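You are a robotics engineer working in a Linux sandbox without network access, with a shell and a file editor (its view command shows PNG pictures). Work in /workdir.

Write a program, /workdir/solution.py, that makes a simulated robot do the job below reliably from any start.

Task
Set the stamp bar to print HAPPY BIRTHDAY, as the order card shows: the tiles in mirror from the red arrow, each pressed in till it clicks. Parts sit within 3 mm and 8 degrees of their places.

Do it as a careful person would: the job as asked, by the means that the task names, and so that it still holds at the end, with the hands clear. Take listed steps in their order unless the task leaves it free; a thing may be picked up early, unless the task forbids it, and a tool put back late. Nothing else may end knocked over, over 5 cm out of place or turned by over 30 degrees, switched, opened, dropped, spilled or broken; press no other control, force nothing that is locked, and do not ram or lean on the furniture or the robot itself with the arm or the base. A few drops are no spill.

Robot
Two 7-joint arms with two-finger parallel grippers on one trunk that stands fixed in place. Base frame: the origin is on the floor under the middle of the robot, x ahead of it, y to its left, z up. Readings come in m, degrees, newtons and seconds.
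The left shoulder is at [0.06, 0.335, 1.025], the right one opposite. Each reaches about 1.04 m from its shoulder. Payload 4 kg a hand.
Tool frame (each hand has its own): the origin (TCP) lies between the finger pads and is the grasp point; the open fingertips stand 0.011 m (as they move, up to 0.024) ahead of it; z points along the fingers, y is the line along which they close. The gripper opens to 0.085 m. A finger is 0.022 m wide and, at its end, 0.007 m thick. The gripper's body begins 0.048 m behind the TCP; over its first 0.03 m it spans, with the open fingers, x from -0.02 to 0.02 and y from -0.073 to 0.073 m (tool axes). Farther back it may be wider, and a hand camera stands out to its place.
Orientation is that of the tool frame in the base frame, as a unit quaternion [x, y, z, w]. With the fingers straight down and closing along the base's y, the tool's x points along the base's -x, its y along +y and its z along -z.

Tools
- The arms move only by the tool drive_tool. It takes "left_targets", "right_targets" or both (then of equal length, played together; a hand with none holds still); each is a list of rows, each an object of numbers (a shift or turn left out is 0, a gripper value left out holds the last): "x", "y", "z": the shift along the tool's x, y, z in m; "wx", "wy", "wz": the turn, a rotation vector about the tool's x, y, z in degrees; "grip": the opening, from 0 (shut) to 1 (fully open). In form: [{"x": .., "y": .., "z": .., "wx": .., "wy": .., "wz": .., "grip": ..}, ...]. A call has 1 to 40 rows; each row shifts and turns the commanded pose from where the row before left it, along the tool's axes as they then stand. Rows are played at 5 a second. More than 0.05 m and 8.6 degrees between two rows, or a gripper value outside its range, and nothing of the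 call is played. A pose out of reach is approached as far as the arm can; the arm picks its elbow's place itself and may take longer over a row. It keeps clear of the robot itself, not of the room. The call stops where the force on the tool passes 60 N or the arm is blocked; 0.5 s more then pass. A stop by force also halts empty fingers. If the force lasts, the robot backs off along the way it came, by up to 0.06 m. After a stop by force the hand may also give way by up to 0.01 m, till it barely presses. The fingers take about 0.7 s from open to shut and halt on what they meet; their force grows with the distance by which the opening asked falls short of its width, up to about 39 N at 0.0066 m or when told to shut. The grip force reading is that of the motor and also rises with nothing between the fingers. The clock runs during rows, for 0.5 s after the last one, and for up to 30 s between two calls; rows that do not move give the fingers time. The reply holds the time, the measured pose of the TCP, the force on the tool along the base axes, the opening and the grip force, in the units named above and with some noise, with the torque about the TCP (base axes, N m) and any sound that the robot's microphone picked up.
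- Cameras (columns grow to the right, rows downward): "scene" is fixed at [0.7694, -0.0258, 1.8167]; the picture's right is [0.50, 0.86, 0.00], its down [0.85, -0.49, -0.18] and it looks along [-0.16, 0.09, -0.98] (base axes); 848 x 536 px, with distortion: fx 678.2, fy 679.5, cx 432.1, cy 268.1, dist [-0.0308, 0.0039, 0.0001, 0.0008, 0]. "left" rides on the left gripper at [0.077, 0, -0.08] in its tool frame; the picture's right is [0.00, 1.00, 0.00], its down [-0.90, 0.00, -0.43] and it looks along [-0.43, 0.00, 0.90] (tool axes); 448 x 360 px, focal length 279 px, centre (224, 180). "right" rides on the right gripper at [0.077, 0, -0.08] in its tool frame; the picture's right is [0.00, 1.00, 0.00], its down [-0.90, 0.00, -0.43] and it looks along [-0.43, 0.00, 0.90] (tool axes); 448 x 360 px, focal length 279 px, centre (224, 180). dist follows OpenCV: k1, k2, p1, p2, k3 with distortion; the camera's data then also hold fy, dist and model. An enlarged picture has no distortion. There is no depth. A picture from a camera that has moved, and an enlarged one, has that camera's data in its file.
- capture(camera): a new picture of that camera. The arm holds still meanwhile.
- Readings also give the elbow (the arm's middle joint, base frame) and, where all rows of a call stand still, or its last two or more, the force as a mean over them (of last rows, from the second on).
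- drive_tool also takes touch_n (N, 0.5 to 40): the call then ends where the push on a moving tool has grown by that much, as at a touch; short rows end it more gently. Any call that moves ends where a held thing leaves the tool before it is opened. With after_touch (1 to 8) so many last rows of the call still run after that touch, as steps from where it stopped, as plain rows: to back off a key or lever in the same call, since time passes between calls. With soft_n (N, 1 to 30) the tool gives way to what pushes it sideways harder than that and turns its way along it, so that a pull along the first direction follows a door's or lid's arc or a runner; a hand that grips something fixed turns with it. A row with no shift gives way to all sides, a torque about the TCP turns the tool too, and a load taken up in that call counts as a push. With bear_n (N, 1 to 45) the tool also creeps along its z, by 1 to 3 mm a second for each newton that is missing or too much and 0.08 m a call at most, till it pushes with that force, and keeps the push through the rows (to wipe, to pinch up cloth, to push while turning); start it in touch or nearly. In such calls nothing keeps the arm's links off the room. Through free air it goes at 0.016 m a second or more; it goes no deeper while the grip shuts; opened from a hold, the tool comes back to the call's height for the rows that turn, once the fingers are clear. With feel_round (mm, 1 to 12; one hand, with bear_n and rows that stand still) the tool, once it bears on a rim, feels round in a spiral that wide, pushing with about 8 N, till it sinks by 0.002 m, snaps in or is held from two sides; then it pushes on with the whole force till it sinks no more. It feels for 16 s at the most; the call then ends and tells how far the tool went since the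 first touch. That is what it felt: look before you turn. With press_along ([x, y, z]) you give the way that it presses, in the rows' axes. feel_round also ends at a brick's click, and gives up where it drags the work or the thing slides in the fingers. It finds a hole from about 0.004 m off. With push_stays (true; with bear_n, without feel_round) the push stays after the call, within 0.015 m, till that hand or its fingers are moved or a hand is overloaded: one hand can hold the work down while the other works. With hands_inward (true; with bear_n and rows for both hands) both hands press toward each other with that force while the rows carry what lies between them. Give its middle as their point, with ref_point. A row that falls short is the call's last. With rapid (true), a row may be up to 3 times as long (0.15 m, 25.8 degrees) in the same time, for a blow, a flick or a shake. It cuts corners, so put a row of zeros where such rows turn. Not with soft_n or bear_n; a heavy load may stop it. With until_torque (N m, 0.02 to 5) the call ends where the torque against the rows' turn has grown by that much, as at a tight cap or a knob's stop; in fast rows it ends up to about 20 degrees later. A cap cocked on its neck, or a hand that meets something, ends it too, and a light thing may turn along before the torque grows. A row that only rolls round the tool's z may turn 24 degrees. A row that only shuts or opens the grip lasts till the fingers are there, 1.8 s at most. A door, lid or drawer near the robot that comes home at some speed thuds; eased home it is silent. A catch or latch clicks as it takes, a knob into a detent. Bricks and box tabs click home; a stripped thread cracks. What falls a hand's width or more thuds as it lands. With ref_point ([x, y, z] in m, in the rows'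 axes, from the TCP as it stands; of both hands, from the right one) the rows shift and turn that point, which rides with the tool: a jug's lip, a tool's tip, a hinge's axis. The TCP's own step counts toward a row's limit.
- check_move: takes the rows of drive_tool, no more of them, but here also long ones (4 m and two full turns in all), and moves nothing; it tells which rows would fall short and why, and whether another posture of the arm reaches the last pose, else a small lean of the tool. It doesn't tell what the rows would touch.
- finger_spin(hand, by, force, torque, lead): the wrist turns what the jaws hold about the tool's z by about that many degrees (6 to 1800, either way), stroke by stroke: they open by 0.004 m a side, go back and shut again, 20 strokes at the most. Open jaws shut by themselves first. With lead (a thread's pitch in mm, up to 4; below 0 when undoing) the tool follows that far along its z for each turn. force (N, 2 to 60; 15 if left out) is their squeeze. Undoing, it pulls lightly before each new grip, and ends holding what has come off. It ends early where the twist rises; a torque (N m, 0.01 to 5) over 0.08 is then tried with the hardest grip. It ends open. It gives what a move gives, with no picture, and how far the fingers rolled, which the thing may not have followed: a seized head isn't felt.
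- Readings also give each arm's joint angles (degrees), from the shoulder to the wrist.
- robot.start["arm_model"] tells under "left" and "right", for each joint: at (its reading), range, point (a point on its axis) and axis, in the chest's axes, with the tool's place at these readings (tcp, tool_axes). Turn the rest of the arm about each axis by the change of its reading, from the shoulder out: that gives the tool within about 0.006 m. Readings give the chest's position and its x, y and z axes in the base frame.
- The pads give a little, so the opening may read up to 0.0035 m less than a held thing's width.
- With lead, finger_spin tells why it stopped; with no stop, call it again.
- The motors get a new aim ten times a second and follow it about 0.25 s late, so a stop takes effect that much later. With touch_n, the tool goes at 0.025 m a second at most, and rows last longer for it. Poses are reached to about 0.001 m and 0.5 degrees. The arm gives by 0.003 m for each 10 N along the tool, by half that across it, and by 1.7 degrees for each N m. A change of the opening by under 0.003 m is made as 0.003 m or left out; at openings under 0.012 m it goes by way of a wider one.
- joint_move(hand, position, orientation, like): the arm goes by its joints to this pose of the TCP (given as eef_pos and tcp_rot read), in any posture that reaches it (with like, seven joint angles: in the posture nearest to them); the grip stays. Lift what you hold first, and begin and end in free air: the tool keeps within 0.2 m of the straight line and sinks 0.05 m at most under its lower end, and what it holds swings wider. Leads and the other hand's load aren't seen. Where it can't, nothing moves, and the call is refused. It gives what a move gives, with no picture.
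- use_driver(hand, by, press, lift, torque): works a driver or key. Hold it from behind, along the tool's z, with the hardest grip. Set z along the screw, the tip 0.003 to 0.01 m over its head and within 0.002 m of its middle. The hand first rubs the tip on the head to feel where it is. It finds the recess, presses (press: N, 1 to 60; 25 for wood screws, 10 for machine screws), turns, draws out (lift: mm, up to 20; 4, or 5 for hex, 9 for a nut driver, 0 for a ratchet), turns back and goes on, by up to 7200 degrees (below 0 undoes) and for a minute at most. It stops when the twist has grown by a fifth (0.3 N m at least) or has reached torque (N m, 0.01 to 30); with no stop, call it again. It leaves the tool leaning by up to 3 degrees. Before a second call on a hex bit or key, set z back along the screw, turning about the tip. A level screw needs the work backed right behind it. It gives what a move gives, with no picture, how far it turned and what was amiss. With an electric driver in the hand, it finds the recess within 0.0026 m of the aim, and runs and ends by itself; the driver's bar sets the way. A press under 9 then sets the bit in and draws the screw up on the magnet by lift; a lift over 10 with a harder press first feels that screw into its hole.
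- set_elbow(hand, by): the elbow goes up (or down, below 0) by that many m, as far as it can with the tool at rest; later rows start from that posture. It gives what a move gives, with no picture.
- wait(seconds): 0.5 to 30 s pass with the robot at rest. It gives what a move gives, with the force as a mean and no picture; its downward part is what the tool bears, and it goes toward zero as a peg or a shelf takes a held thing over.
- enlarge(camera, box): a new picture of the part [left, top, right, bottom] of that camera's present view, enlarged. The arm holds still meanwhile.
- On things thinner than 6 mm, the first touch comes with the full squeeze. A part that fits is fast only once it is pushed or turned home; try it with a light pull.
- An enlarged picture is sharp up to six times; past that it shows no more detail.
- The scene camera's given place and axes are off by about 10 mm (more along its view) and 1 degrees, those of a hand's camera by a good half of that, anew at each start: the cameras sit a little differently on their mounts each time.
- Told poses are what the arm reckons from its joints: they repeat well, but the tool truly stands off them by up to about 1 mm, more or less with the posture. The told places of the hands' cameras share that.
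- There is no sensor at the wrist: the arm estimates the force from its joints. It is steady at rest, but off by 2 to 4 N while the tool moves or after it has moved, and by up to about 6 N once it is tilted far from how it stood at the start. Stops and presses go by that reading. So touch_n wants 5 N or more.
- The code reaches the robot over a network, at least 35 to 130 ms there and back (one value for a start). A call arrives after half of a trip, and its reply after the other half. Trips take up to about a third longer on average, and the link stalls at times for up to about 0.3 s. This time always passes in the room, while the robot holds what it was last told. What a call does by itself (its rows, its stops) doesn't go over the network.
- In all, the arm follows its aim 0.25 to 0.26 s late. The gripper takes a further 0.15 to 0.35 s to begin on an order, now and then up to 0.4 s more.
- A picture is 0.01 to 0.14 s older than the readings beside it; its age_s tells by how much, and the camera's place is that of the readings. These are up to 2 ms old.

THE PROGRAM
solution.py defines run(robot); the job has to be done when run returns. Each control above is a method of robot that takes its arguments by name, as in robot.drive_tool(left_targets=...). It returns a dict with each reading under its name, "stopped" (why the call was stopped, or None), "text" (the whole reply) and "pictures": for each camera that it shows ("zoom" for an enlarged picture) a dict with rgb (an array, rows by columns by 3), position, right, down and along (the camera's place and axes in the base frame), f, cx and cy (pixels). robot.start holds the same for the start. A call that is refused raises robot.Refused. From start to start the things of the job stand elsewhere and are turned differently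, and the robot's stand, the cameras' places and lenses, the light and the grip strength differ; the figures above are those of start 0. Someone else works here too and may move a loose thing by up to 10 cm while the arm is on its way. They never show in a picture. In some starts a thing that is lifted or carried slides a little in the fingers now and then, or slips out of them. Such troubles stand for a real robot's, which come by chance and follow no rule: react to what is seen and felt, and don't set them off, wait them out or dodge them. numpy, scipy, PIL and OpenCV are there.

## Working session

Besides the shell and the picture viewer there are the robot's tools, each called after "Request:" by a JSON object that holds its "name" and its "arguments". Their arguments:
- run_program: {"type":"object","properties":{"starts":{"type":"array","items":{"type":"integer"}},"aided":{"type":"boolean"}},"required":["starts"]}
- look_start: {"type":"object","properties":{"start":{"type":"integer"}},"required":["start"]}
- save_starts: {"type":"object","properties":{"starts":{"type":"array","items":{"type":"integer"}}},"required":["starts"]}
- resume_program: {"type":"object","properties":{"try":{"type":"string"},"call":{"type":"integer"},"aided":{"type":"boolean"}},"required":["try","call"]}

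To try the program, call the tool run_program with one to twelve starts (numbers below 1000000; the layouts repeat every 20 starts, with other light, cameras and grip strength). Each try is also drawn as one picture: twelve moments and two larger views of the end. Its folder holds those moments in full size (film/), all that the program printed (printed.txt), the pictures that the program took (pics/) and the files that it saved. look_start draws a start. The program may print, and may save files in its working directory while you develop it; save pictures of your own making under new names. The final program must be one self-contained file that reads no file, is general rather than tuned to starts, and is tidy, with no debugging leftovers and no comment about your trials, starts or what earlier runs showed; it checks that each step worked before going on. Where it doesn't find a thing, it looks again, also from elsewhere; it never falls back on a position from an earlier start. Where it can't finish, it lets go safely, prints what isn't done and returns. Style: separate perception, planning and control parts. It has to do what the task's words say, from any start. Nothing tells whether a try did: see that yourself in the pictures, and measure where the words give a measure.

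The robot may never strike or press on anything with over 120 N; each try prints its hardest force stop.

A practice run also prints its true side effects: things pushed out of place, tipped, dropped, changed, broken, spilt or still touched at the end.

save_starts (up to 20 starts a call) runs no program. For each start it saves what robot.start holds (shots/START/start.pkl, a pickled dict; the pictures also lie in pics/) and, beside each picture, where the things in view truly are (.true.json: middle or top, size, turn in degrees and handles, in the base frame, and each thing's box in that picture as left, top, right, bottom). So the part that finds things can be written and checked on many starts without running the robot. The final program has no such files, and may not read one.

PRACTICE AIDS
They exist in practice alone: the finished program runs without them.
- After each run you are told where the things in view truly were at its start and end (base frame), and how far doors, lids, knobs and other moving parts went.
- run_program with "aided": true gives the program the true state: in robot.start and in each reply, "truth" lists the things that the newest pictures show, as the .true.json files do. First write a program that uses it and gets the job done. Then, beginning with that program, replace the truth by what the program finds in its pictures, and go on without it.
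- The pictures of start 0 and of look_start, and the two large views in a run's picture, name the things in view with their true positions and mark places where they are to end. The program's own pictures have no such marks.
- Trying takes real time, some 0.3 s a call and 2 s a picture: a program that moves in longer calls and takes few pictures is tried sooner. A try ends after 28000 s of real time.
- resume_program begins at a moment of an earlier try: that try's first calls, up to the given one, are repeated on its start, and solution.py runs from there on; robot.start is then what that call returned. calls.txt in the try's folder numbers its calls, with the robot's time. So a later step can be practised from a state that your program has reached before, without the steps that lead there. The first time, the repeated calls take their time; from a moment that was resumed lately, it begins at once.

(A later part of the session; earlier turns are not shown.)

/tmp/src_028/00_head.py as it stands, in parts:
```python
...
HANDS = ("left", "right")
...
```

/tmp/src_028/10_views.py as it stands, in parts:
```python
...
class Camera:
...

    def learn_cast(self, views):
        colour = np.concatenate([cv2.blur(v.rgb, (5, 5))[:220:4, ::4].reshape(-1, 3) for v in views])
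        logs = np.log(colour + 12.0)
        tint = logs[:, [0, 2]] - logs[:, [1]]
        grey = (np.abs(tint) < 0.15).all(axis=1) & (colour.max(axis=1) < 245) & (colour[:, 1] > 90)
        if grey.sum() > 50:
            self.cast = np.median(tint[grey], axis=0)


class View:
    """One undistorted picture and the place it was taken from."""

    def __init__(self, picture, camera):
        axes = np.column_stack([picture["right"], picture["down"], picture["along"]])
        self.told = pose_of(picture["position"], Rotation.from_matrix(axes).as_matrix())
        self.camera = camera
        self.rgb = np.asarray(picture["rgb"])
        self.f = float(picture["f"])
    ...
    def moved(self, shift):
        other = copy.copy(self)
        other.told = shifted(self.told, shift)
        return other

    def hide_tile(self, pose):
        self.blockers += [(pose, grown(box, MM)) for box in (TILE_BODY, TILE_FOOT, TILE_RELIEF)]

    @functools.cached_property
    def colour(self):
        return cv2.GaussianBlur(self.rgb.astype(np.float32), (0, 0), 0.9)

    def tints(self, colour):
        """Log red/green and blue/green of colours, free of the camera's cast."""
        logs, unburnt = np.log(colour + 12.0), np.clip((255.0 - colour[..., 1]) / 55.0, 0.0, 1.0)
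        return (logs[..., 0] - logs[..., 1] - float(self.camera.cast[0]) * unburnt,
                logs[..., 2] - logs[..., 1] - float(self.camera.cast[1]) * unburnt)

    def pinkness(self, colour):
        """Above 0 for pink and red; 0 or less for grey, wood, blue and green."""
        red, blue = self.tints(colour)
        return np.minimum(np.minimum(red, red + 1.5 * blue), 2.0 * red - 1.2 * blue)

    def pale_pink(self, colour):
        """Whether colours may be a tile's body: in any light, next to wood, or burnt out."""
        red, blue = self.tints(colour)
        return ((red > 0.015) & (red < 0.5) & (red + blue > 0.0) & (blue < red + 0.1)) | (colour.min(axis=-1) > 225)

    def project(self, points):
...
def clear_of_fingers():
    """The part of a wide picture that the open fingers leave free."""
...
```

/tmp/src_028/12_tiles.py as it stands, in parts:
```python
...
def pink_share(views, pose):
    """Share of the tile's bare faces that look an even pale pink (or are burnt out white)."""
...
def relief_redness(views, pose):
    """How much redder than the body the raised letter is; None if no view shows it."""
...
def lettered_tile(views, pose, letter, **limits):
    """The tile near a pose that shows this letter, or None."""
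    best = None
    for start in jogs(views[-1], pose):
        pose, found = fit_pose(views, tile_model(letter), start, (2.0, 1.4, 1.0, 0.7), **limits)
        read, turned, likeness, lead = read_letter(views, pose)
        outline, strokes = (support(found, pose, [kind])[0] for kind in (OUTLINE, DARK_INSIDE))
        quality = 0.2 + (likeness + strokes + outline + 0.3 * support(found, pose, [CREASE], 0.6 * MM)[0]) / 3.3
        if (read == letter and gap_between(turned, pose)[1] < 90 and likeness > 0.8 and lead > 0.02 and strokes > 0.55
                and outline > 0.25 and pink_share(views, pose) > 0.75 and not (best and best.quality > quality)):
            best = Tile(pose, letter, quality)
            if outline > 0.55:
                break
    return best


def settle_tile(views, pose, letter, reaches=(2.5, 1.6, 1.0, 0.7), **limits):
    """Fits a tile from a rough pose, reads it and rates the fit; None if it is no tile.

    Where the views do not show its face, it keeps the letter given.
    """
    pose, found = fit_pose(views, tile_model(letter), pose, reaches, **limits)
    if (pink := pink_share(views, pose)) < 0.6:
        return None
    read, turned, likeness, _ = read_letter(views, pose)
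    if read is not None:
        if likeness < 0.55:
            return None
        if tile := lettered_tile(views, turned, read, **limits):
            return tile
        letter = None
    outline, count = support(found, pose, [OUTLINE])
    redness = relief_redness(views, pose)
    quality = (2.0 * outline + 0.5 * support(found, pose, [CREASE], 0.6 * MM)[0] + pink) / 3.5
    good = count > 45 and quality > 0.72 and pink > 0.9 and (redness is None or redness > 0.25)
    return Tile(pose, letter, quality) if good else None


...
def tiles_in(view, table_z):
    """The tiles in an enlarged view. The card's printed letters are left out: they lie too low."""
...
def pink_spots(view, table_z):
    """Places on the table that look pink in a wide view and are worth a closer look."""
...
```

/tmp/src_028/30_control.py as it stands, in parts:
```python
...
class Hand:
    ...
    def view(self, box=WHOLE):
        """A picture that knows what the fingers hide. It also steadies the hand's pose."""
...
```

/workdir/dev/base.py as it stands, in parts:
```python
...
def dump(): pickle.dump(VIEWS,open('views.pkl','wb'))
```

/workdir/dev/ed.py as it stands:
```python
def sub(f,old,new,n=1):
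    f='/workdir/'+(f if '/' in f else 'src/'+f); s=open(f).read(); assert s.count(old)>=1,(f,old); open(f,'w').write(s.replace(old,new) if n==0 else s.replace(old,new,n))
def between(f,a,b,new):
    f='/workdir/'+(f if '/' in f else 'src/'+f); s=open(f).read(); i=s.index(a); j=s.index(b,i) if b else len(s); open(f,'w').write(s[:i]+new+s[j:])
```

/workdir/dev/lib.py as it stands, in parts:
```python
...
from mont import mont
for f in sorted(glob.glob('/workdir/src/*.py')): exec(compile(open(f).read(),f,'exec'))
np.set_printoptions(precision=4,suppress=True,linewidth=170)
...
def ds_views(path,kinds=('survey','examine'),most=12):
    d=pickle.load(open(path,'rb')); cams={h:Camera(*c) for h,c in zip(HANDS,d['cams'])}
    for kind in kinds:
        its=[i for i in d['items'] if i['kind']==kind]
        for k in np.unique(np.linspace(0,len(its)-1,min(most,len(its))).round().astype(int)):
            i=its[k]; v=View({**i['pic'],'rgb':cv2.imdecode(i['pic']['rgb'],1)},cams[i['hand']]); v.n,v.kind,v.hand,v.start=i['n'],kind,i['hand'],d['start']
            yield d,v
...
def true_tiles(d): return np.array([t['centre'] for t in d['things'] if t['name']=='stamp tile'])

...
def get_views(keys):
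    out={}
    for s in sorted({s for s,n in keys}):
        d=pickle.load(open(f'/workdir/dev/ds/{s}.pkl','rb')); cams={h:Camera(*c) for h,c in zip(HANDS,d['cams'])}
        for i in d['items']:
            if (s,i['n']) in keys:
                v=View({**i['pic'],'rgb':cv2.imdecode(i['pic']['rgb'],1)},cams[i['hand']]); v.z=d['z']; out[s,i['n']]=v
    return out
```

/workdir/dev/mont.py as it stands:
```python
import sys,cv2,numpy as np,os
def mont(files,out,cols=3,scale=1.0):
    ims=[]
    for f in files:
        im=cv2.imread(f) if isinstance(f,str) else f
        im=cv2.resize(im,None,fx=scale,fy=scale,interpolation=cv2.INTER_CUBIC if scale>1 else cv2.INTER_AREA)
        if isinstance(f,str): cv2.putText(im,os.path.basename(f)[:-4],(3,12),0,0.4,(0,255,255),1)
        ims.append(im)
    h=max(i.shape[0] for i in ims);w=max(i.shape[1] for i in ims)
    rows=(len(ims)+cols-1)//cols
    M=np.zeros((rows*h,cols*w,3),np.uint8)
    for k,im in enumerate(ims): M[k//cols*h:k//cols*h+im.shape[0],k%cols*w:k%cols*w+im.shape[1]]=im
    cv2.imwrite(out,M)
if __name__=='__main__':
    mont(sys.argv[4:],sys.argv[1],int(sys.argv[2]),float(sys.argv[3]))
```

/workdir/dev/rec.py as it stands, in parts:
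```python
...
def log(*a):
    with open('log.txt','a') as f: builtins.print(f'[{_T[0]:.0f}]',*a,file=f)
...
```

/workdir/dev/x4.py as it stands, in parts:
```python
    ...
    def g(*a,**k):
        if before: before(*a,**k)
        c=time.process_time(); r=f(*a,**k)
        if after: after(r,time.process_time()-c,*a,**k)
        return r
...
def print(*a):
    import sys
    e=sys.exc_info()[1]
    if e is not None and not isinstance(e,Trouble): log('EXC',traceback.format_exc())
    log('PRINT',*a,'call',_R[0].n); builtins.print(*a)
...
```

View /workdir/dev/m.png

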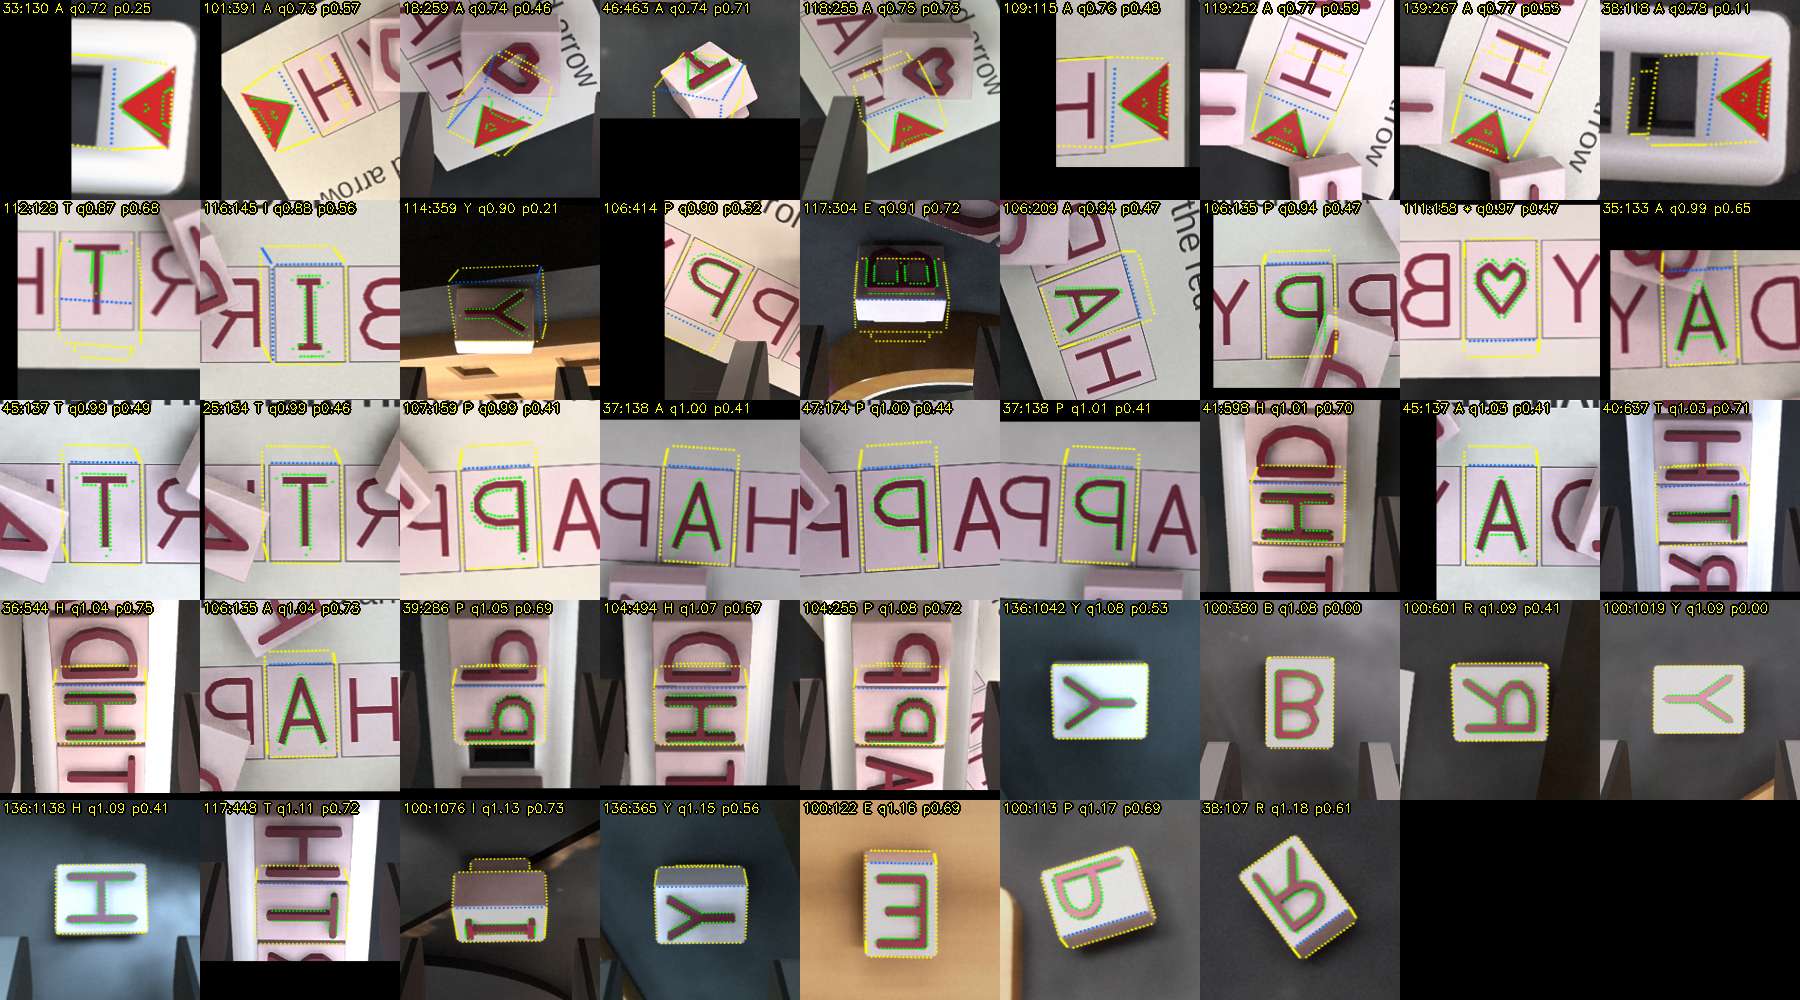

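```bash
cd /workdir; grep -c "NOT SEEN" runs/028_*/log.txt | tr '\n' ' '; cat > dev/t.py <<'E'
exec(open('/workdir/dev/lib.py').read())
R=sum((pickle.load(open(f'/tmp/e1_{k}.pkl','rb')) for k in (0,1)),[])
S=sorted([r for r in R if -0.006<r['low']<0.045 and r['old']<=.9],key=lambda r:r['q'])
for r in S:
    out=[]
    for a in (2,0,1):
        c=r['col'][r['nrm'][:,a]!=0]
        if len(c)>3:
            n=len(c); c=np.median(c,axis=0); l=np.log(c+12); t=np.array([l[0]-l[1],l[2]-l[1]])-r['cast']*np.clip((255-c[1])/55,0,1); out.append(f'{n}x g{c[1]:.0f} {t[0]:+.2f} {t[1]:+.2f}')
    print(f"{r['s']}:{r['n']} q{r['q']:.2f} p{r['old']:.2f} lev",r['lev'][[0,1,2,5]].round().astype(int),' | '.join(out))
E
python dev/t.py
```

```text
runs/028_start100/log.txt:1 runs/028_start101/log.txt:0 runs/028_start102/log.txt:0 runs/028_start103/log.txt:0 runs/028_start104/log.txt:0 runs/028_start105/log.txt:0 runs/028_start106/log.txt:0 runs/028_start107/log.txt:1 runs/028_start108/log.txt:0 runs/028_start109/log.txt:0 runs/028_start136/log.txt:1 runs/028_start139/log.txt:0 114:247 q0.71 p0.82 lev [ 58  83 200 254] 19x g224 +0.05 -0.01 | 69x g165 +0.12 +0.03 | 13x g197 +0.09 +0.03
33:130 q0.72 p0.25 lev [ 48  57  92 251] 28x g218 +0.01 +0.08 | 24x g64 -0.02 +0.16
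101:391 q0.73 p0.57 lev [ 56 190 223 246] 28x g227 +0.03 -0.04 | 52x g208 +0.10 +0.06
18:259 q0.74 p0.46 lev [ 48  80 171 223] 19x g191 +0.02 +0.03 | 46x g86 +0.29 +0.14
46:463 q0.74 p0.71 lev [ 68  73  90 255] 19x g228 +0.08 +0.06 | 22x g123 +0.13 +0.09
118:255 q0.75 p0.73 lev [ 52  65 174 227] 19x g204 +0.01 +0.05 | 52x g164 +0.11 +0.10
109:115 q0.76 p0.48 lev [ 38 105 126 200] 28x g197 +0.00 +0.07 | 39x g183 +0.08 +0.14
119:252 q0.77 p0.59 lev [ 47  55 200 249] 28x g190 +0.01 +0.08 | 52x g230 +0.07 +0.09
139:267 q0.77 p0.53 lev [ 45  53 192 244] 28x g199 +0.01 +0.07 | 52x g227 +0.06 +0.08
38:118 q0.78 p0.11 lev [ 39  45 108 228] 28x g187 -0.01 +0.03 | 52x g50 -0.02 +0.06
112:128 q0.87 p0.68 lev [ 27  46 190 223] 28x g203 +0.12 -0.01 | 52x g212 +0.06 -0.04
116:145 q0.88 p0.56 lev [ 51 186 212 223] 25x g209 +0.07 -0.03 | 55x g202 +0.09 -0.03 | 40x g216 +0.03 -0.07
118:127 q0.90 p0.80 lev [ 27  35 142 208] 19x g167 +0.10 +0.13 | 40x g143 +0.08 +0.08
114:359 q0.90 p0.21 lev [  9  52  87 255] 25x g45 +0.20 -0.06 | 55x g7 +0.06 -0.13
106:414 q0.90 p0.32 lev [ 50 151 214 241] 26x g195 +0.15 -0.05 | 30x g199 +0.08 -0.13
117:304 q0.91 p0.72 lev [ 40  51  63 247] 25x g47 +0.21 -0.05 | 69x g57 +0.24 -0.14
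32:114 q0.94 p0.82 lev [ 44  51 200 228] 25x g221 +0.05 +0.09 | 62x g220 +0.05 +0.09
106:209 q0.94 p0.47 lev [ 37 113 183 201] 28x g177 +0.10 +0.05 | 40x g192 +0.01 -0.00
106:135 q0.94 p0.47 lev [ 48 164 202 224] 34x g183 +0.10 +0.06 | 40x g203 +0.01 -0.01
111:158 q0.97 p0.47 lev [ 51  84 214 225] 34x g217 +0.08 +0.01 | 40x g223 +0.03 -0.04
117:143 q0.98 p0.80 lev [ 54 192 211 224] 25x g195 +0.12 -0.02 | 55x g142 +0.10 -0.04
35:133 q0.99 p0.65 lev [ 38  43 172 202] 28x g162 +0.14 -0.02 | 32x g133 +0.10 -0.05
45:137 q0.99 p0.49 lev [ 54 190 218 244] 34x g214 +0.11 +0.03 | 40x g227 +0.01 -0.03
25:134 q0.99 p0.46 lev [ 47 174 207 225] 34x g195 +0.13 -0.00 | 40x g207 +0.04 -0.07
107:159 q0.99 p0.41 lev [ 56 200 226 237] 28x g222 +0.08 +0.02 | 40x g227 +0.03 -0.04
37:138 q1.00 p0.41 lev [ 39  70 164 184] 28x g162 +0.09 +0.06 | 40x g165 +0.00 -0.01
47:174 q1.00 p0.44 lev [ 40 150 173 185] 28x g169 +0.10 +0.11 | 40x g176 +0.01 +0.04
37:138 q1.01 p0.41 lev [ 39  70 164 184] 28x g163 +0.09 +0.06 | 40x g167 +0.00 -0.01
41:598 q1.01 p0.70 lev [ 42  60 154 254] 25x g156 +0.17 -0.07 | 55x g44 +0.80 +0.03
46:959 q1.02 p0.80 lev [ 46  56 149 255] 25x g195 +0.11 +0.12 | 55x g83 +0.32 +0.20
45:137 q1.03 p0.41 lev [ 54 190 218 244] 28x g210 +0.12 +0.02 | 40x g217 +0.02 -0.04
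40:637 q1.03 p0.71 lev [ 43  56 168 255] 25x g195 +0.13 +0.00 | 55x g91 +0.33 +0.00
36:544 q1.04 p0.75 lev [ 57  99 181 255] 25x g193 +0.10 +0.11 | 55x g99 +0.27 +0.11
108:112 q1.04 p0.84 lev [ 87 108 142 209] 28x g99 +0.19 -0.11 | 40x g54 +0.20 -0.18
106:135 q1.04 p0.73 lev [ 48 164 202 224] 34x g188 +0.09 +0.05 | 40x g180 +0.02 -0.01
39:286 q1.05 p0.69 lev [ 38  52 115 237] 25x g178 +0.11 +0.11 | 55x g67 +0.51 +0.21
104:494 q1.07 p0.67 lev [ 32  50 140 245] 25x g166 +0.11 +0.04 | 62x g108 +0.17 +0.07
104:255 q1.08 p0.72 lev [ 54 106 197 255] 25x g208 +0.11 +0.03 | 62x g95 +0.29 +0.06
136:1042 q1.08 p0.53 lev [ 57  72  81 255] 34x g248 -0.08 +0.01
100:380 q1.08 p0.00 lev [ 65  90 117 206] 34x g204 -0.00 -0.03
100:601 q1.09 p0.41 lev [ 45  56  63 203] 34x g199 +0.00 -0.03
100:1019 q1.09 p0.00 lev [ 72  84  89 218] 34x g216 -0.00 -0.03
136:1138 q1.09 p0.41 lev [ 48  81 124 255] 34x g239 -0.07 +0.05
136:1117 q1.10 p0.85 lev [ 77  99 117 255] 34x g254 -0.03 +0.00
109:112 q1.10 p0.79 lev [ 57  69 158 224] 25x g222 -0.01 +0.07 | 55x g121 +0.19 -0.03
37:595 q1.10 p0.77 lev [ 41  52 154 251] 25x g167 +0.08 +0.05 | 62x g142 +0.10 +0.05
117:448 q1.11 p0.72 lev [ 42  54 140 255] 25x g188 +0.09 +0.07 | 55x g80 +0.26 +0.10
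100:1076 q1.13 p0.73 lev [ 35  47  61 194] 25x g193 -0.01 -0.03 | 69x g91 +0.17 -0.04
40:637 q1.13 p0.78 lev [ 43  56 168 255] 25x g163 +0.14 -0.02 | 55x g67 +0.40 +0.02
41:107 q1.13 p0.80 lev [ 54  61 147 218] 25x g215 +0.00 +0.02 | 55x g104 +0.22 -0.10
136:365 q1.15 p0.56 lev [ 41  55  67 223] 25x g207 -0.00 +0.07 | 55x g107 +0.02 +0.03
100:122 q1.16 p0.69 lev [134 148 161 207] 34x g204 +0.01 -0.03 | 40x g150 +0.20 -0.13
100:750 q1.16 p0.80 lev [ 52  61  68 215] 25x g212 -0.00 -0.03 | 55x g61 +0.21 -0.07 | 6x g72 +0.20 -0.04
118:229 q1.16 p0.81 lev [ 54  63  73 222] 25x g220 -0.01 +0.07 | 55x g96 +0.15 +0.08 | 40x g104 +0.13 +0.06
41:111 q1.16 p0.84 lev [ 28  45  76 222] 25x g221 +0.00 +0.02 | 55x g105 +0.13 +0.01 | 40x g122 +0.12 +0.02
100:113 q1.17 p0.69 lev [ 87  93 144 227] 25x g225 -0.01 +0.04 | 55x g104 +0.16 +0.05
38:107 q1.18 p0.61 lev [ 52  57  60 214] 34x g209 -0.00 +0.02 | 40x g89 +0.15 -0.03
```

```bash
cd /workdir; cat > dev/t.py <<'E'
exec(open('/workdir/dev/lib.py').read())
from collections import defaultdict
R=sum((pickle.load(open(f'/tmp/e1_{k}.pkl','rb')) for k in (0,1)),[])
S=[r for r in R if -0.006<r['low']<0.045 and r['q']>1.08 and r['miss']<.012]
G=defaultdict(list); C={}
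for r in S:
    for a in range(3):
        c=r['col'][r['nrm'][:,a]!=0]
        if len(c)>3:
            c=np.median(c,axis=0); l=np.log(c+12)
            if 50<c[1]<185: G[r['s'],r['hand']].append([l[0]-l[1],l[2]-l[1]])
    C[r['s'],r['hand']]=r['cast']
F={}
mask=np.zeros((360,448),np.uint8); 
for f in sorted(glob.glob('dev/ds/*.pkl')):
    W=defaultdict(list)
    for d,v in ds_views(f,('wide',),36): W[v.hand].append(v.rgb)
    for h,ims in W.items():
        m=np.median(ims,axis=0); F[d['start'],h]=m
pickle.dump((dict(G),C,{k:v.astype(np.uint8) for k,v in F.items()}),open('/tmp/g.pkl','wb'))
K=[k for k in G if len(G[k])>=3]
A=np.array([np.median(G[k],axis=0) for k in K]); B=np.array([C[k] for k in K])
print(len(K),'raw',A.mean(0),A.std(0),'corrected',(A-B).mean(0),(A-B).std(0),(A-B).min(0),(A-B).max(0))
all_=np.concatenate([np.array(G[k])-C[k] for k in K]); print(np.percentile(all_,[0,.5,2,50,98,99.5,100],axis=0).T)
mont([np.ascontiguousarray(F[k].astype(np.uint8)[...,::-1]) for k in [(136,'left'),(100,'left'),(110,'right'),(113,'left')]],'dev/m.png',4)
E
python dev/t.py
```

```text
82 raw [ 0.1489 -0.0066] [0.036  0.0416] corrected [ 0.1522 -0.0097] [0.024  0.0641] [ 0.1128 -0.1412] [0.2411 0.1035]
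[[ 0.0535  0.0833  0.0935  0.1504  0.2581  0.3232  0.3424]
 [-0.3046 -0.2489 -0.1732 -0.0235  0.1082  0.124   0.1267]]
```

View /workdir/dev/m.png

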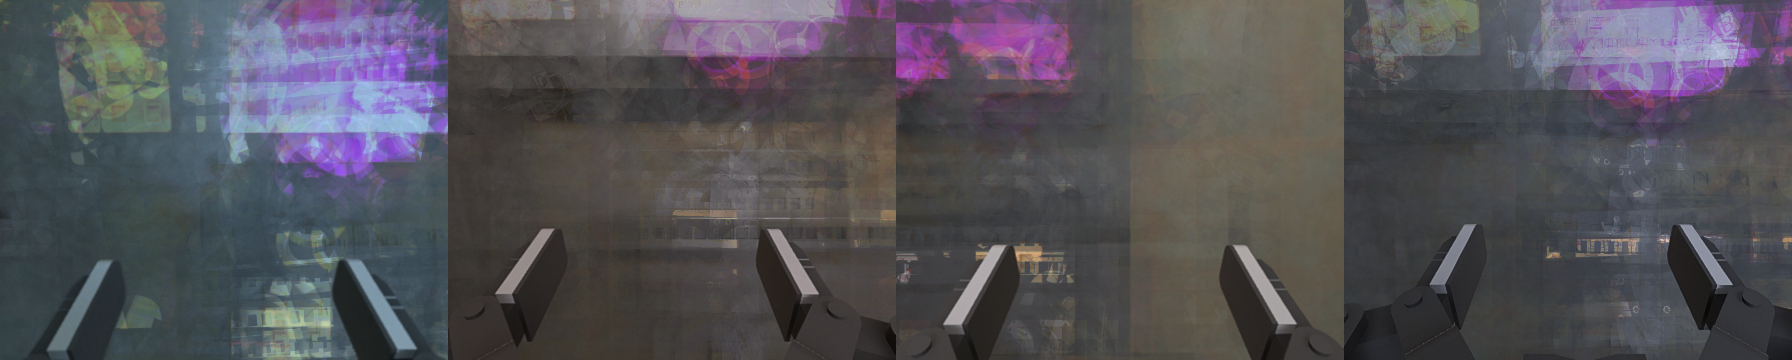

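```bash
cd /workdir; cat > dev/t.py <<'E'
exec(open('/workdir/dev/lib.py').read())
G,C,F=pickle.load(open('/tmp/g.pkl','rb'))
K=[k for k in G if len(G[k])>=3]
A=np.array([np.median(G[k],axis=0) for k in K]); B=np.array([C[k] for k in K])
zone=clear_of_fingers()==0
def est(m,lo,hi):
    c=cv2.blur(m,(3,3))[zone].astype(float); a,b=np.percentile(c[:,1],(lo,hi)); c=c[(c[:,1]>=a)&(c[:,1]<=b)]; l=np.log(c+12); return np.median(l[:,[0,2]]-l[:,[1]],axis=0),np.median(c[:,1])
for lo,hi in ((97,100),(94,100),(90,100),(5,40),(0,100)):
    E=np.array([est(F[k],lo,hi)[0] for k in K]); print(lo,hi,'finger mean',E.mean(0),'tile-finger',(A-E).mean(0),(A-E).std(0),(A-E).min(0),(A-E).max(0))
print([ (k,est(F[k],94,100)) for k in [(136,'left'),(100,'left')]])
E=np.array([est(F[k],94,100)[0] for k in K]); print(np.percentile([est(F[k],94,100)[1] for k in K],[0,50,100]))
all_=np.concatenate([np.array(G[k])-e for k,e in zip(K,E)]); print(np.percentile(all_,[0,.5,2,50,98,99.5,100],axis=0).T)
for h in HANDS: m=[k[1]==h for k in K]; print(h,(A-E)[m].mean(0),(A-B)[m].mean(0),(E-B)[m].mean(0))
E
python dev/t.py
```

```text
97 100 finger mean [0.0175 0.0171] tile-finger [ 0.1313 -0.0237] [0.0163 0.0191] [ 0.1064 -0.0928] [0.202  0.0171]
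94 100 finger mean [0.02   0.0141] tile-finger [ 0.1289 -0.0207] [0.0165 0.0196] [ 0.093  -0.0862] [0.1956 0.0344]
90 100 finger mean [0.0215 0.0109] tile-finger [ 0.1274 -0.0175] [0.016  0.0204] [ 0.0966 -0.0795] [0.1941 0.0341]
5 40 finger mean [ 0.0488 -0.0307] tile-finger [0.1001 0.0241] [0.0178 0.0212] [ 0.0683 -0.0536] [0.1692 0.0694]
0 100 finger mean [ 0.0332 -0.02  ] tile-finger [0.1157 0.0134] [0.0159 0.0181] [ 0.0881 -0.0585] [0.1855 0.0494]
[((136, 'left'), (array([-0.1643,  0.0931]), np.float64(151.0))), ((100, 'left'), (array([0.0579, 0.    ]), np.float64(142.0)))]
[ 91. 149. 197.]
[[ 0.0124  0.0628  0.0768  0.1274  0.2254  0.2778  0.2997]
 [-0.2496 -0.2032 -0.1281 -0.019   0.0344  0.0501  0.0585]]
left [ 0.1286 -0.0196] [ 0.1699 -0.0653] [ 0.0413 -0.0457]
right [ 0.1292 -0.0217] [0.1346 0.0459] [0.0054 0.0677]
```

```bash
cd /workdir; grep -n "FINGER" src/00_head.py; sed -n 48,62p src/11_bar.py; grep -n "arrow_redness" src/*.py; cat > dev/e.py <<'E'
exec(open('/workdir/dev/ed.py').read())
between('10_views.py','    def learn_cast(self, views):','class View:','''    def learn_cast(self, views):
        """Takes the cast from the light grey backs of the open fingers, which all wide views show."""
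        fingers = cv2.blur(np.median([view.rgb for view in views], axis=0), (3, 3))[clear_of_fingers() == 0]
        logs = np.log(fingers[fingers[:, 1] >= np.percentile(fingers[:, 1], 90)] + 12.0)
        self.cast = np.median(logs[:, [0, 2]] - logs[:, [1]], axis=0) - FINGER_TINT


''')
sub('10_views.py','''    def pale_pink(self, colour):
        """Whether colours may be a tile's body: in any light, next to wood, or burnt out."""
        red, blue = self.tints(colour)
        return ((red > 0.015) & (red < 0.5) & (red + blue > 0.0) & (blue < red + 0.1)) | (colour.min(axis=-1) > 225)
''','''    @functools.cached_property
    def glare(self):
        """The brightness from which a thing outshines the rest of the picture, and may have lost its colour."""
        most, top = np.percentile(self.colour[..., 1], (75.0, 99.9))
        return max(1.3 * most, 0.88 * top)

    def pale_pink(self, colour):
        """Whether colours may be a tile's body: in any light, next to wood, or burnt out."""
        red, blue = self.tints(colour)
        bleached = (colour[..., 1] > self.glare) & (red < 0.15) & (red > -0.25) & (np.abs(blue) < 0.15)
        pink = (red > 0.015) & (red < 0.5) & (red + blue > 0.0) & (blue < red + 0.1)
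        return pink | bleached | (colour.min(axis=-1) > 225)
''')
sub('12_tiles.py','''and outline > 0.25 and pink_share(views, pose) > 0.75 and not (best and best.quality > quality)):''','''and outline > 0.25 and (quality > 1.07 or pink_share(views, pose) > 0.75)
                and not (best and best.quality > quality)):''')
sub('12_tiles.py','''    if (pink := pink_share(views, pose)) < 0.6:
        return None
''','')
sub('12_tiles.py','''    redness = relief_redness(views, pose)
''','''    pink, redness = pink_share(views, pose), relief_redness(views, pose)
''')
E
python dev/e.py; cat dev/ed.py; sed -n 1,20p src/10_views.py | tail -14
```

```text
79:FINGERTIP = 0.0235                             # ahead of the TCP, at a tile's width


def arrow_redness(view, bar):
    """How red the bar is where its arrow should be; 0 if that is out of the picture."""
    spots = carry(bar, ARROW_SPOTS)
    pixels = view.project(spots)
    if not (view.shows(pixels) & view.unblocked(spots)).all():
        return 0.0
    red, _ = view.tints(view.sample(pixels))
    return float(np.median(red))


def search_bar(view, top_z, yaws, area):
    """The pose, with its middle in the area, at which the empty bar's pattern best fits a wide view."""
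    step, pad = 2.0 * MM, 0.18
src/11_bar.py:50:def arrow_redness(view, bar):
src/11_bar.py:110:                if arrow_redness(view, turned) > 0.15 and share * len(found[0].points) > best[1]:
src/11_bar.py:121:    return not filled and arrow_redness(view, bar) > 0.15
def sub(f,old,new,n=1):
    f='/workdir/'+(f if '/' in f else 'src/'+f); s=open(f).read(); assert s.count(old)>=1,(f,old); open(f,'w').write(s.replace(old,new) if n==0 else s.replace(old,new,n))
def between(f,a,b,new):
    f='/workdir/'+(f if '/' in f else 'src/'+f); s=open(f).read(); i=s.index(a); j=s.index(b,i) if b else len(s); open(f,'w').write(s[:i]+new+s[j:])
    """What has been learnt about one hand camera."""
    mount: np.ndarray = field(default_factory=lambda: np.eye(4))    # true pose in the told one
    cast: np.ndarray = field(default_factory=lambda: np.zeros(2))   # log red/green, blue/green of grey

    def learn_cast(self, views):
        """Takes the cast from the light grey backs of the open fingers, which all wide views show."""
        fingers = cv2.blur(np.median([view.rgb for view in views], axis=0), (3, 3))[clear_of_fingers() == 0]
        logs = np.log(fingers[fingers[:, 1] >= np.percentile(fingers[:, 1], 90)] + 12.0)
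        self.cast = np.median(logs[:, [0, 2]] - logs[:, [1]], axis=0) - FINGER_TINT


class View:
    """One undistorted picture and the place it was taken from."""
```

```bash
cd /workdir; sed -n 1,112p src/00_head.py | grep -v "^    \"[A-Z*]\": \|^ *\[" | head -90
```

```text
"""Set the stamp bar to print HAPPY BIRTHDAY.

The hand cameras survey the table and are calibrated on the bar's slots. Each
tile is then found, read, gripped by its ends, lined up over its slot by eye and
pressed home. A tile that lies on its side, or that the hand cannot take straight
to its slot, is first set down on a free spot and taken again.

Poses are 4x4 matrices in the base frame; lengths are in m and angles in degrees.
"""
import contextlib
import copy
import functools
import itertools
from dataclasses import dataclass, field, replace

import cv2
import numpy as np
from scipy import ndimage
from scipy.linalg import block_diag
from scipy.optimize import least_squares
from scipy.spatial import ConvexHull, cKDTree
from scipy.spatial.transform import Rotation

# =============================================================================
# The parts
# =============================================================================

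MM = 0.001
X, Y, Z = np.eye(3)
HEART = "*"
TEXT = "HAPPY" + HEART + "BIRTHDAY"
TABLE_Z = 0.76                                 # nominal; measured from the bar
WORK_AREA = np.array([[0.20, -0.66], [0.93, 0.66]])

# Tile frame: origin in the middle of the face under the letter, z out of that
# face, y toward the letter's top. Boxes are (low corner, high corner).
TILE_BODY = np.array([[-10.0, -13.5, -13.0], [10.0, 13.5, 0.0]]) * MM
TILE_FOOT = np.array([[-7.0, -9.0, -20.0], [7.0, 9.0, -13.0]]) * MM
TILE_RELIEF = np.array([[-7.4, -10.4, 0.0], [7.4, 10.4, 2.0]]) * MM
TILE_MIDDLE = np.array([0.0, 0.0, -9.0]) * MM
EDGE_RADIUS = 0.7 * MM
STROKE_RADIUS = 1.1 * MM

# Letters as seen on a tile (in mirror): polylines x0, y0, x1, y1, ... in mm.
STEM = [6.25, -9.2, 6.25, 9.2]
GLYPHS = {
    HEART: [[0, -6.6, -6.1, 1, -6.1, 4.4, -3.4, 6.3, 0, 2.9, 3.4, 6.3, 6.1, 4.4, 6.1, 1, 0, -6.6]],
}
HALF_TURN_ALIKE = "HI"

# Bar frame: origin in the middle of its top, x toward the red arrow, z up. A tile
# that is set right has the same axes.
BAR_BOX = np.array([[-172.5, -23.0, -19.0], [172.5, 23.0, 0.0]]) * MM
SLOT_PITCH = 21.5 * MM
SLOT_X = SLOT_PITCH * ((len(TEXT) - 1) / 2.0 - np.arange(len(TEXT)))
SLOT_MOUTH = np.array([17.4, 21.4]) * MM
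ARROW_SPOTS = np.array([[x, y, 0.0] for x in (160.0, 164.0) for y in (-2.0, 2.0)]) * MM
SEATED_Z = 13.0 * MM                           # tile origin over the bar's top, when home

# The hands
HANDS = ("left", "right")
SIDES = (1.0, -1.0)
FULL_OPENING = 0.085
FINGERTIP = 0.0235                             # ahead of the TCP, at a tile's width
LENS_PLACE = np.array([0.077, 0.0, -0.08])     # of a hand's camera, in the tool's frame
PICTURE = np.array([448.0, 360.0])
WHOLE = (0.0, 0.0, *PICTURE)


# =============================================================================
# Geometry
# =============================================================================

def unit(v):
    return v / np.maximum(np.linalg.norm(v, axis=-1, keepdims=True), 1e-12)


def pose_of(position=(0.0, 0.0, 0.0), axes=np.eye(3)):
    pose = np.eye(4)
    pose[:3, :3] = axes
    pose[:3, 3] = position
    return pose


def rotation(vector):
    """Matrix of a rotation vector in radians."""
    return cv2.Rodrigues(np.asarray(vector, float))[0]


def rotation_vector(axes):
```

```bash
cd /workdir; cat > dev/e.py <<'E'
exec(open('/workdir/dev/ed.py').read())
sub('00_head.py','LENS_PLACE =','FINGER_TINT = np.array([0.02, 0.01])           # log red/green and blue/green of their backs\nLENS_PLACE =')
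sub('dev/lib.py',"glob.glob('/workdir/src/*.py')","glob.glob(os.environ.get('SRC','/workdir/src')+'/*.py')")
sub('dev/lib.py','''    for kind in kinds:
        its=''','''    recast(d,cams)
    for kind in kinds:
        its=''')
sub('dev/lib.py','''        for i in d['items']:
            if (s,i['n']) in keys:''','''        recast(d,cams)
        for i in d['items']:
            if (s,i['n']) in keys:''')
open('/workdir/dev/lib.py','a').write('''
def recast(d,cams):
    if 'FINGER_TINT' in globals():
        for h in HANDS:
            ws=[i for i in d['items'] if i['kind']=='wide' and i['hand']==h]
            cams[h].learn_cast([View({**i['pic'],'rgb':cv2.imdecode(i['pic']['rgb'],1)},cams[h]) for i in ws[2::3][:6]])
''')
E
python dev/e.py; cat > dev/e2.py <<'E'
exec(open('/workdir/dev/lib.py').read())
out={}
for f in sorted(glob.glob('dev/ds/*.pkl')):
    for d,v in ds_views(f,most=12):
        c=time.process_time(); T=tiles_in(v,d['z'])
        out[v.start,v.n]=dict(t=time.process_time()-c,hand=v.hand,cast=v.camera.cast,tiles=[dict(letter=t.letter,q=t.quality,pose=t.pose,miss=np.linalg.norm(true_tiles(d)-t.middle,axis=1).min()) for t in T])
    S=[]; 
    for d,v in ds_views(f,('wide',),99):
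        S.append((v.n,v.hand,pink_spots(v,d['z'])))
    out[v.start,'spots']=dict(S=S,true=true_tiles(d))
    pickle.dump(out,open(f'/tmp/e2_{sys.argv[1]}.pkl','wb'))
E
export OMP_NUM_THREADS=1 OPENBLAS_NUM_THREADS=1; (SRC=/tmp/src_028 nohup python dev/e2.py old >/tmp/o1 2>&1 &) ; (nohup python dev/e2.py new >/tmp/o2 2>&1 &); cat src/41_setter.py
```

```text
# =============================================================================
# The job: setting the tiles
# =============================================================================

OVER_SLOT = 0.024                              # from here a tile's foot clears the tiles already set
THROUGH_MOUTH = 4.2 * MM                       # a tile that is lower than this over its seat has entered the slot
SUSPECT, PROUD = 0.6 * MM, 1.7 * MM            # one that is higher than these may not have clicked, or has not
AIMS = np.array([0.0, -1.2, 1.2, 0.0, -2.4, 2.4]) * MM      # along the bar, for one try after another
TRIES_PER_SLOT, ROUNDS = 7, 5
PATIENCE = 5000.0                              # seconds after which no new try is begun


def name_of(slot):
    return f"slot {slot + 1} ({TEXT[slot]})"


class Setter:
    """Takes each tile to its slot and presses it home."""

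    def __init__(self, robot):
        self.table = Table()
        self.arms = Arms(robot, self.table)
        self.scout = Scout(self.arms, self.table)
        self.tile = self.held = None           # the tile in the busy hand, and how it is held
        self.barred = []                       # (side, tool pose) where a hand has failed
        self.stops = {}                        # by slot, where its tile has been set down on the way
        self.lost_at = []                      # places where a tile went missing and has not turned up
        self.pops_seen_to = 0

    # ---- the whole line

    def set_line(self):
        self.scout.survey()
        for round_ in range(ROUNDS):
            for slot in range(len(TEXT)):
                self.fill(slot, looks=18 if round_ == 0 else 36)
            self.attempt("reading the line over", self.check_line)
            self.table.phantoms.clear()
            if (not self.missing() and self.pops() == self.pops_seen_to) or self.out_of_time():
                return

    def missing(self):
        return [slot for slot in range(len(TEXT)) if slot not in self.table.filled]

    def pops(self):
        return sum(hand.pops for hand in self.arms.hands)

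    def out_of_time(self):
        return max(hand.clock for hand in self.arms.hands) > PATIENCE

    def fill(self, slot, looks):
        """Works on one slot until it is filled or there is nothing more to try; looks limits a search."""
        for _ in range(TRIES_PER_SLOT):
            if (slot in self.table.filled or self.out_of_time()
                    or self.attempt(name_of(slot), self.advance, slot, looks) is False):
                return

    def attempt(self, name, step, *arguments):
        """The result of a step; if it fails, None, once things are in order again."""
        try:
            return step(*arguments)
        except Exception as trouble:
            print(f"{name}: {trouble}")
            if step != self.recover:
                self.attempt("putting things in order", self.recover, getattr(trouble, "place", None))
        return None

    def check_line(self):
        """Reads the set line over. A tile that stands high is pressed again; all are, if one was heard to come loose."""
        loosened, self.pops_seen_to = self.pops() > self.pops_seen_to, self.pops()
        for slot, height in sorted(self.scout.proofread().items()):
            if height is None:
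                self.table.doubt(slot)
            elif loosened or height > SUSPECT:
                self.attempt(f"pressing {name_of(slot)} again", self.press_home, slot)
            self.fill(slot, looks=18)

    def advance(self, slot, looks):
        """Brings a tile for the slot one step on; False if there is none to go for."""
        table, letter = self.table, TEXT[slot]
        if self.held is not None:
            raise Trouble("a tile is still in hand")
        if not np.isfinite(self.planner(None, slot).setting_cost()):
            return self.make_room(slot)

        def candidates():
            return [tile for tile in table.tiles if tile.letter == letter] or table.doubtful_tiles()

        if not candidates() and not self.scout.search(candidates, self.lost_at[::-1], looks + 4 * len(self.lost_at)):
            return False
        tiles = candidates()
        plans = ((plan, tile) for tile in tiles if (plan := self.plan(tile, slot)))
        plan, tile = min(plans if tiles[0].letter == letter else itertools.islice(plans, 1), default=(None, None),
                         key=lambda entry: entry[0].cost - 100.0 * table.sits_in(entry[1], slot))
        if plan is None:
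            return False
        with self.barring(plan.side, tile.pose @ plan.grasp.tool):
            tile = self.scout.examine(self.arms.use(plan.side), tile, plan.grasp)
        if table.sits_in(tile, slot):
            table.adopt(tile, slot)
            self.press_home(slot)
        elif tile.letter in (letter, None) and (plan := self.plan(tile, slot, stay=1.5)):
            with self.barring(plan.side, tile.pose @ plan.grasp.tool):
                self.pick_up(self.arms.use(plan.side), tile, plan.grasp)
            self.deliver(self.arms.busy, plan.goal, slot if tile.letter else None)
        return True

    def plan(self, tile, slot, stay=0.4):
        """stay is what it is worth to go on with the hand that is busy."""
        planner = self.planner(tile, slot if tile.letter == TEXT[slot] else None)
        return planner.plan({hand.side: (hand.pose, stay * (hand is not self.arms.busy)) for hand in self.arms.hands})

    def planner(self, tile, slot):
        return Planner(self.table, tile, slot, self.barred, self.stops.get(slot, [])[-4:])

    @contextlib.contextmanager
    def barring(self, side, tool):
        """If the step fails, later plans keep away from that pose."""
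        try:
            yield
        except Trouble:
            self.barred.append((side, tool))
            raise

    def make_room(self, slot):
        """Moves the bar away from whatever keeps the hands from the slot; False if it cannot be moved."""
        table, move = self.table, bar_move(self.table, slot)
        if move is None:
            return False
        side, grasp, shift = move
        hand = self.arms.use(side)
        self.scout.find_bar_again(hand)
        tool = table.bar @ grasp.tool
        self.arms.travel(hand, backed(tool, READY), grasp.opening, then=[tool])
        self.close_on(hand, tool, grasp, None)
        hand.follow([shifted(tool, 4 * MM * Z), *leg(hand.pose, shifted(tool, shift + 4 * MM * Z))], touch_n=15.0)
        hand.feel_toward(shifted(hand.pose, -8 * MM * Z), 6.0)
        table.bar = shifted(table.bar, (hand.pose - tool)[:3, 3] * [1.0, 1.0, 0.0])
        hand.let_go(grasp.opening)
        self.scout.find_bar_again(hand)
        return True

    # ---- taking a tile

    def pick_up(self, hand, tile, grasp):
        tool = tile.pose @ grasp.tool
        distance, angle = gap_between(hand.pose, backed(tool, READY))
        if distance > 0.02 or angle > 15.0:
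            self.arms.travel(hand, backed(tool, READY), grasp.opening, then=[tool])
            view = hand.zoom_on(tile.middle, 0.085)
            seen = settle_tile([view], tile.pose, tile.letter, slack=(0.5 * MM,) * 3 + (0.01,) * 3)
            if seen is None or np.linalg.norm(seen.middle - tile.middle) > 4 * MM:
                self.table.forget(tile)
                raise Trouble("the tile is not where it was", tile.middle)
            tile.pose, tool = seen.pose, shifted(tool, seen.middle - tile.middle)
        hand.move(backed(tool, 0.6 * READY), opening=grasp.opening)
        self.table.forget(tile)
        self.close_on(hand, tool, grasp, tile.middle)
        tool = inverse(tile.pose) @ hand.pose
        self.tile, self.held = tile, replace(grasp, tool=centred(tool) if grasp.square else tool)
        hand.follow(list(approach(hand.pose)[3:]))
        self.check_hold(hand)

    def close_on(self, hand, tool, grasp, place):
        """Feels its way in to the tool pose and grips; if that fails, the place is to be looked at again."""
        touched = hand.feel_toward(tool, 10.0)
        arrived = gap_between(hand.pose, tool)[0] < (3 * MM if touched else 5 * MM)
        if arrived:
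            hand.grip(0.0)
        if not arrived or not grasp.holds_at(hand.opening):
            what = f"shut to {hand.opening / MM:.1f} mm" if arrived else "met something on their way down"
            hand.let_go(max(grasp.opening, hand.opening + 4 * MM * arrived))
            raise Trouble(f"the fingers {what}", place)

    def check_hold(self, hand):
        if hand.opening < TILE_BODY[1, 0]:
            raise Trouble("the tile has left the fingers")

    def look_in_hand(self, hand):
        """Corrects how the tile is held by a look at it; tells whether it has slid much."""
        self.check_hold(hand)
        if not self.held.square:
            return False
        view = hand.zoom_on(carry(hand.pose @ inverse(self.held.tool), TILE_MIDDLE), 0.06)
        seen = grasp_seen(view, hand.pose, self.held.tool, self.tile.letter)
        if seen is None:
            return False
        distance, angle = gap_between(inverse(seen), inverse(self.held.tool))
        self.held = replace(self.held, tool=seen)
        return distance > 1.5 * MM or angle > 5.0

    def look_at_slot(self, hand, slot, confirm):
        view = hand.zoom_on(carry(self.table.seat(slot), -SEATED_Z * Z) + 0.02 * hand.pose[:3, 0], 0.13)
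        view.hide_tile(hand.pose @ inverse(self.held.tool))
        return self.scout.follow_bar(view, confirm)

    # ---- putting it in its place

    def deliver(self, hand, goal, slot):
        """Takes the held tile to the goal, or to the best one that is left if that will not do."""
        just_found = False
        for tries in range(8):
            if goal is None:
                plan = self.planner(self.tile, slot).plan_held(hand.side, self.held)
                if plan is None:
                    break
                goal = plan.goal
            if self.hover_over(hand, goal):
                if goal.slot is None:
                    if self.put_down(hand, goal):
                        self.stops.setdefault(slot, []).append(goal.pose[:3, 3])
                        return
                elif not self.look_at_slot(hand, goal.slot, confirm=not just_found):
                    self.scout.find_bar_again(hand, self.held)
                    just_found = True
                elif self.seat(hand, goal, by_sight=tries < 3):
                    return
                else:
                    just_found = False
            goal = None
        raise Trouble("there is no place for the tile in hand")

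    def hover_over(self, hand, goal):
        """Carries the tile to just over the goal; tells whether it got there, held as before."""
        tool = goal.place(self.table) @ self.held.tool
        try:
            self.arms.travel(hand, hovering(tool, goal.slot is not None), held=self.held, then=[tool])
        except Trouble:
            self.check_hold(hand)
            self.barred.append((hand.side, tool))
            return False
        return not self.look_in_hand(hand)

    def seat(self, hand, goal, by_sight):
        """Works the tile into its slot, presses it and lets go.

        Between two set tiles the pads would lever those loose, so there the pressing is left for later.
        Returns False if the tile has slid in the fingers first or, going by sight, if the slot is not seen below it.
        """
        table, slot, heard = self.table, goal.slot, hand.clicks
        hemmed_in = {slot - 1, slot + 1} <= table.filled
        for aim in AIMS:
            hand.move(shifted(goal.place(table) @ self.held.tool, OVER_SLOT * Z))
            if self.look_in_hand(hand) or (not self.look_at_slot(hand, slot, confirm=False) and by_sight):
                return False
            tool = shifted(goal.place(table) @ self.held.tool, aim * table.bar[:3, 0])
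            hand.follow(wriggle(tool), touch_n=13.0)
            self.check_hold(hand)
            if hand.clicks == heard and hand.pose[2, 3] - tool[2, 3] < THROUGH_MOUTH and not hemmed_in:
                hand.press()
            if hand.clicks > heard or hand.pose[2, 3] - tool[2, 3] < (THROUGH_MOUTH if hemmed_in else 3.0 * MM):
                break
            hand.follow([shifted(hand.pose, 0.016 * Z)])
        else:
            self.barred.append((hand.side, tool))
            raise Trouble("the tile does not go into its slot")
        tile = self.release(hand)
        if hand.clicks > heard:
            table.filled.add(slot)
            self.scout.follow_bar(hand.zoom_on(tile.middle + 0.015 * hand.pose[:3, 0], 0.10))
        else:
            table.note_tile(tile)
        return True

    def put_down(self, hand, goal):
        """Lets go of the tile once it is felt to stand on the table; tells whether it did."""
        tool = goal.pose @ self.held.tool
        hand.move(shifted(tool, OVER_SLOT * Z))
        touched = hand.feel_toward(shifted(tool, -8 * MM * Z), 6.0)
        self.check_hold(hand)
        if not touched or hand.pose[2, 3] - tool[2, 3] > 6 * MM:
            self.table.bad_spots.append(goal.pose[:3, 3])
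            hand.follow([shifted(hand.pose, HOVER * Z)])
            return False
        self.table.note_tile(self.release(hand))
        return True

    def release(self, hand):
        """Lets go of the held tile and backs off; returns the tile as it was left."""
        tile = Tile(hand.pose @ inverse(self.held.tool), self.tile.letter, self.tile.quality, checked=True)
        opening, self.tile, self.held = self.held.opening, None, None
        hand.let_go(opening)
        return tile

    def press_home(self, slot):
        """Presses the tile in the slot with the shut fingers. One that is home already gives no click."""
        table, obstacles = self.table, Obstacles(self.table, with_bar=False)

        def cost(hand, tool):
            return (effort(hand.side, tool) + gap_between(tool, hand.pose)[1] / 300.0 + 3.0 * (hand is not self.arms.busy)
                    + crowding(hand.side, [tool], 0.0, obstacles))

        tools = [table.seat(slot) @ pose_of((FINGERTIP + 5 * MM) * Z, fingers_down(yaw)) for yaw in range(0, 360, 90)]
        hand, tool = min(itertools.product(self.arms.hands, tools), key=lambda choice: cost(*choice))
        try:
            self.arms.travel(self.arms.use(hand.side), backed(tool, 0.015), opening=0.0, then=[tool])
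            hand.feel_toward(backed(tool, -6 * MM), 6.0)
            clicked = hand.press()
            hand.move(backed(tool, 0.02), opening=0.0)
            hand.grip(0.04)
            view = hand.zoom_on(table.seat(slot)[:3, 3], 0.11)
            height = height_in_slot(view, table.seat(slot), TEXT[slot]) if self.scout.follow_bar(view) else None
            if not clicked and height is not None and height > PROUD:
                raise Trouble("the tile does not click")
        except Trouble:
            table.doubt(slot)
            raise

    # ---- when something has gone wrong

    def recover(self, place):
        """Leaves the hand empty and finds out how things lie now."""
        hand = self.arms.busy
        if self.held is not None:
            place = self.empty_hand(hand)
        if place is not None:
            count = len(self.table.tiles)
            if not self.scout.search(lambda: len(self.table.tiles) > count, [place], 2):
                self.lost_at.append(place)

    def empty_hand(self, hand):
        """Sets the held tile down; returns where to look for it if it may not be where it was meant to go."""
        if hand.opening > TILE_BODY[1, 0]:
            try:
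                return self.deliver(hand, None, None)
            except Trouble as trouble:
                print(f"setting the tile aside: {trouble}")
        if hand.opening > TILE_BODY[1, 0]:
            hand.feel_toward(shifted(hand.pose, (self.table.z + 0.02 - hand.pose[2, 3]) * Z), 6.0)
        return self.release(hand).middle

    def stand_clear(self):
        if self.held is not None:
            self.empty_hand(self.arms.busy)
        self.arms.rest()


def run(robot):
    setter = Setter(robot)
    for step in (setter.set_line, setter.stand_clear):
        try:
            step()
        except Exception as trouble:
            print(f"Gave up: {trouble}")
    missing = ", ".join(map(name_of, setter.missing()))
    print(f"Not done: {missing}" if missing else "The bar is set: every tile has been pressed home.")
```

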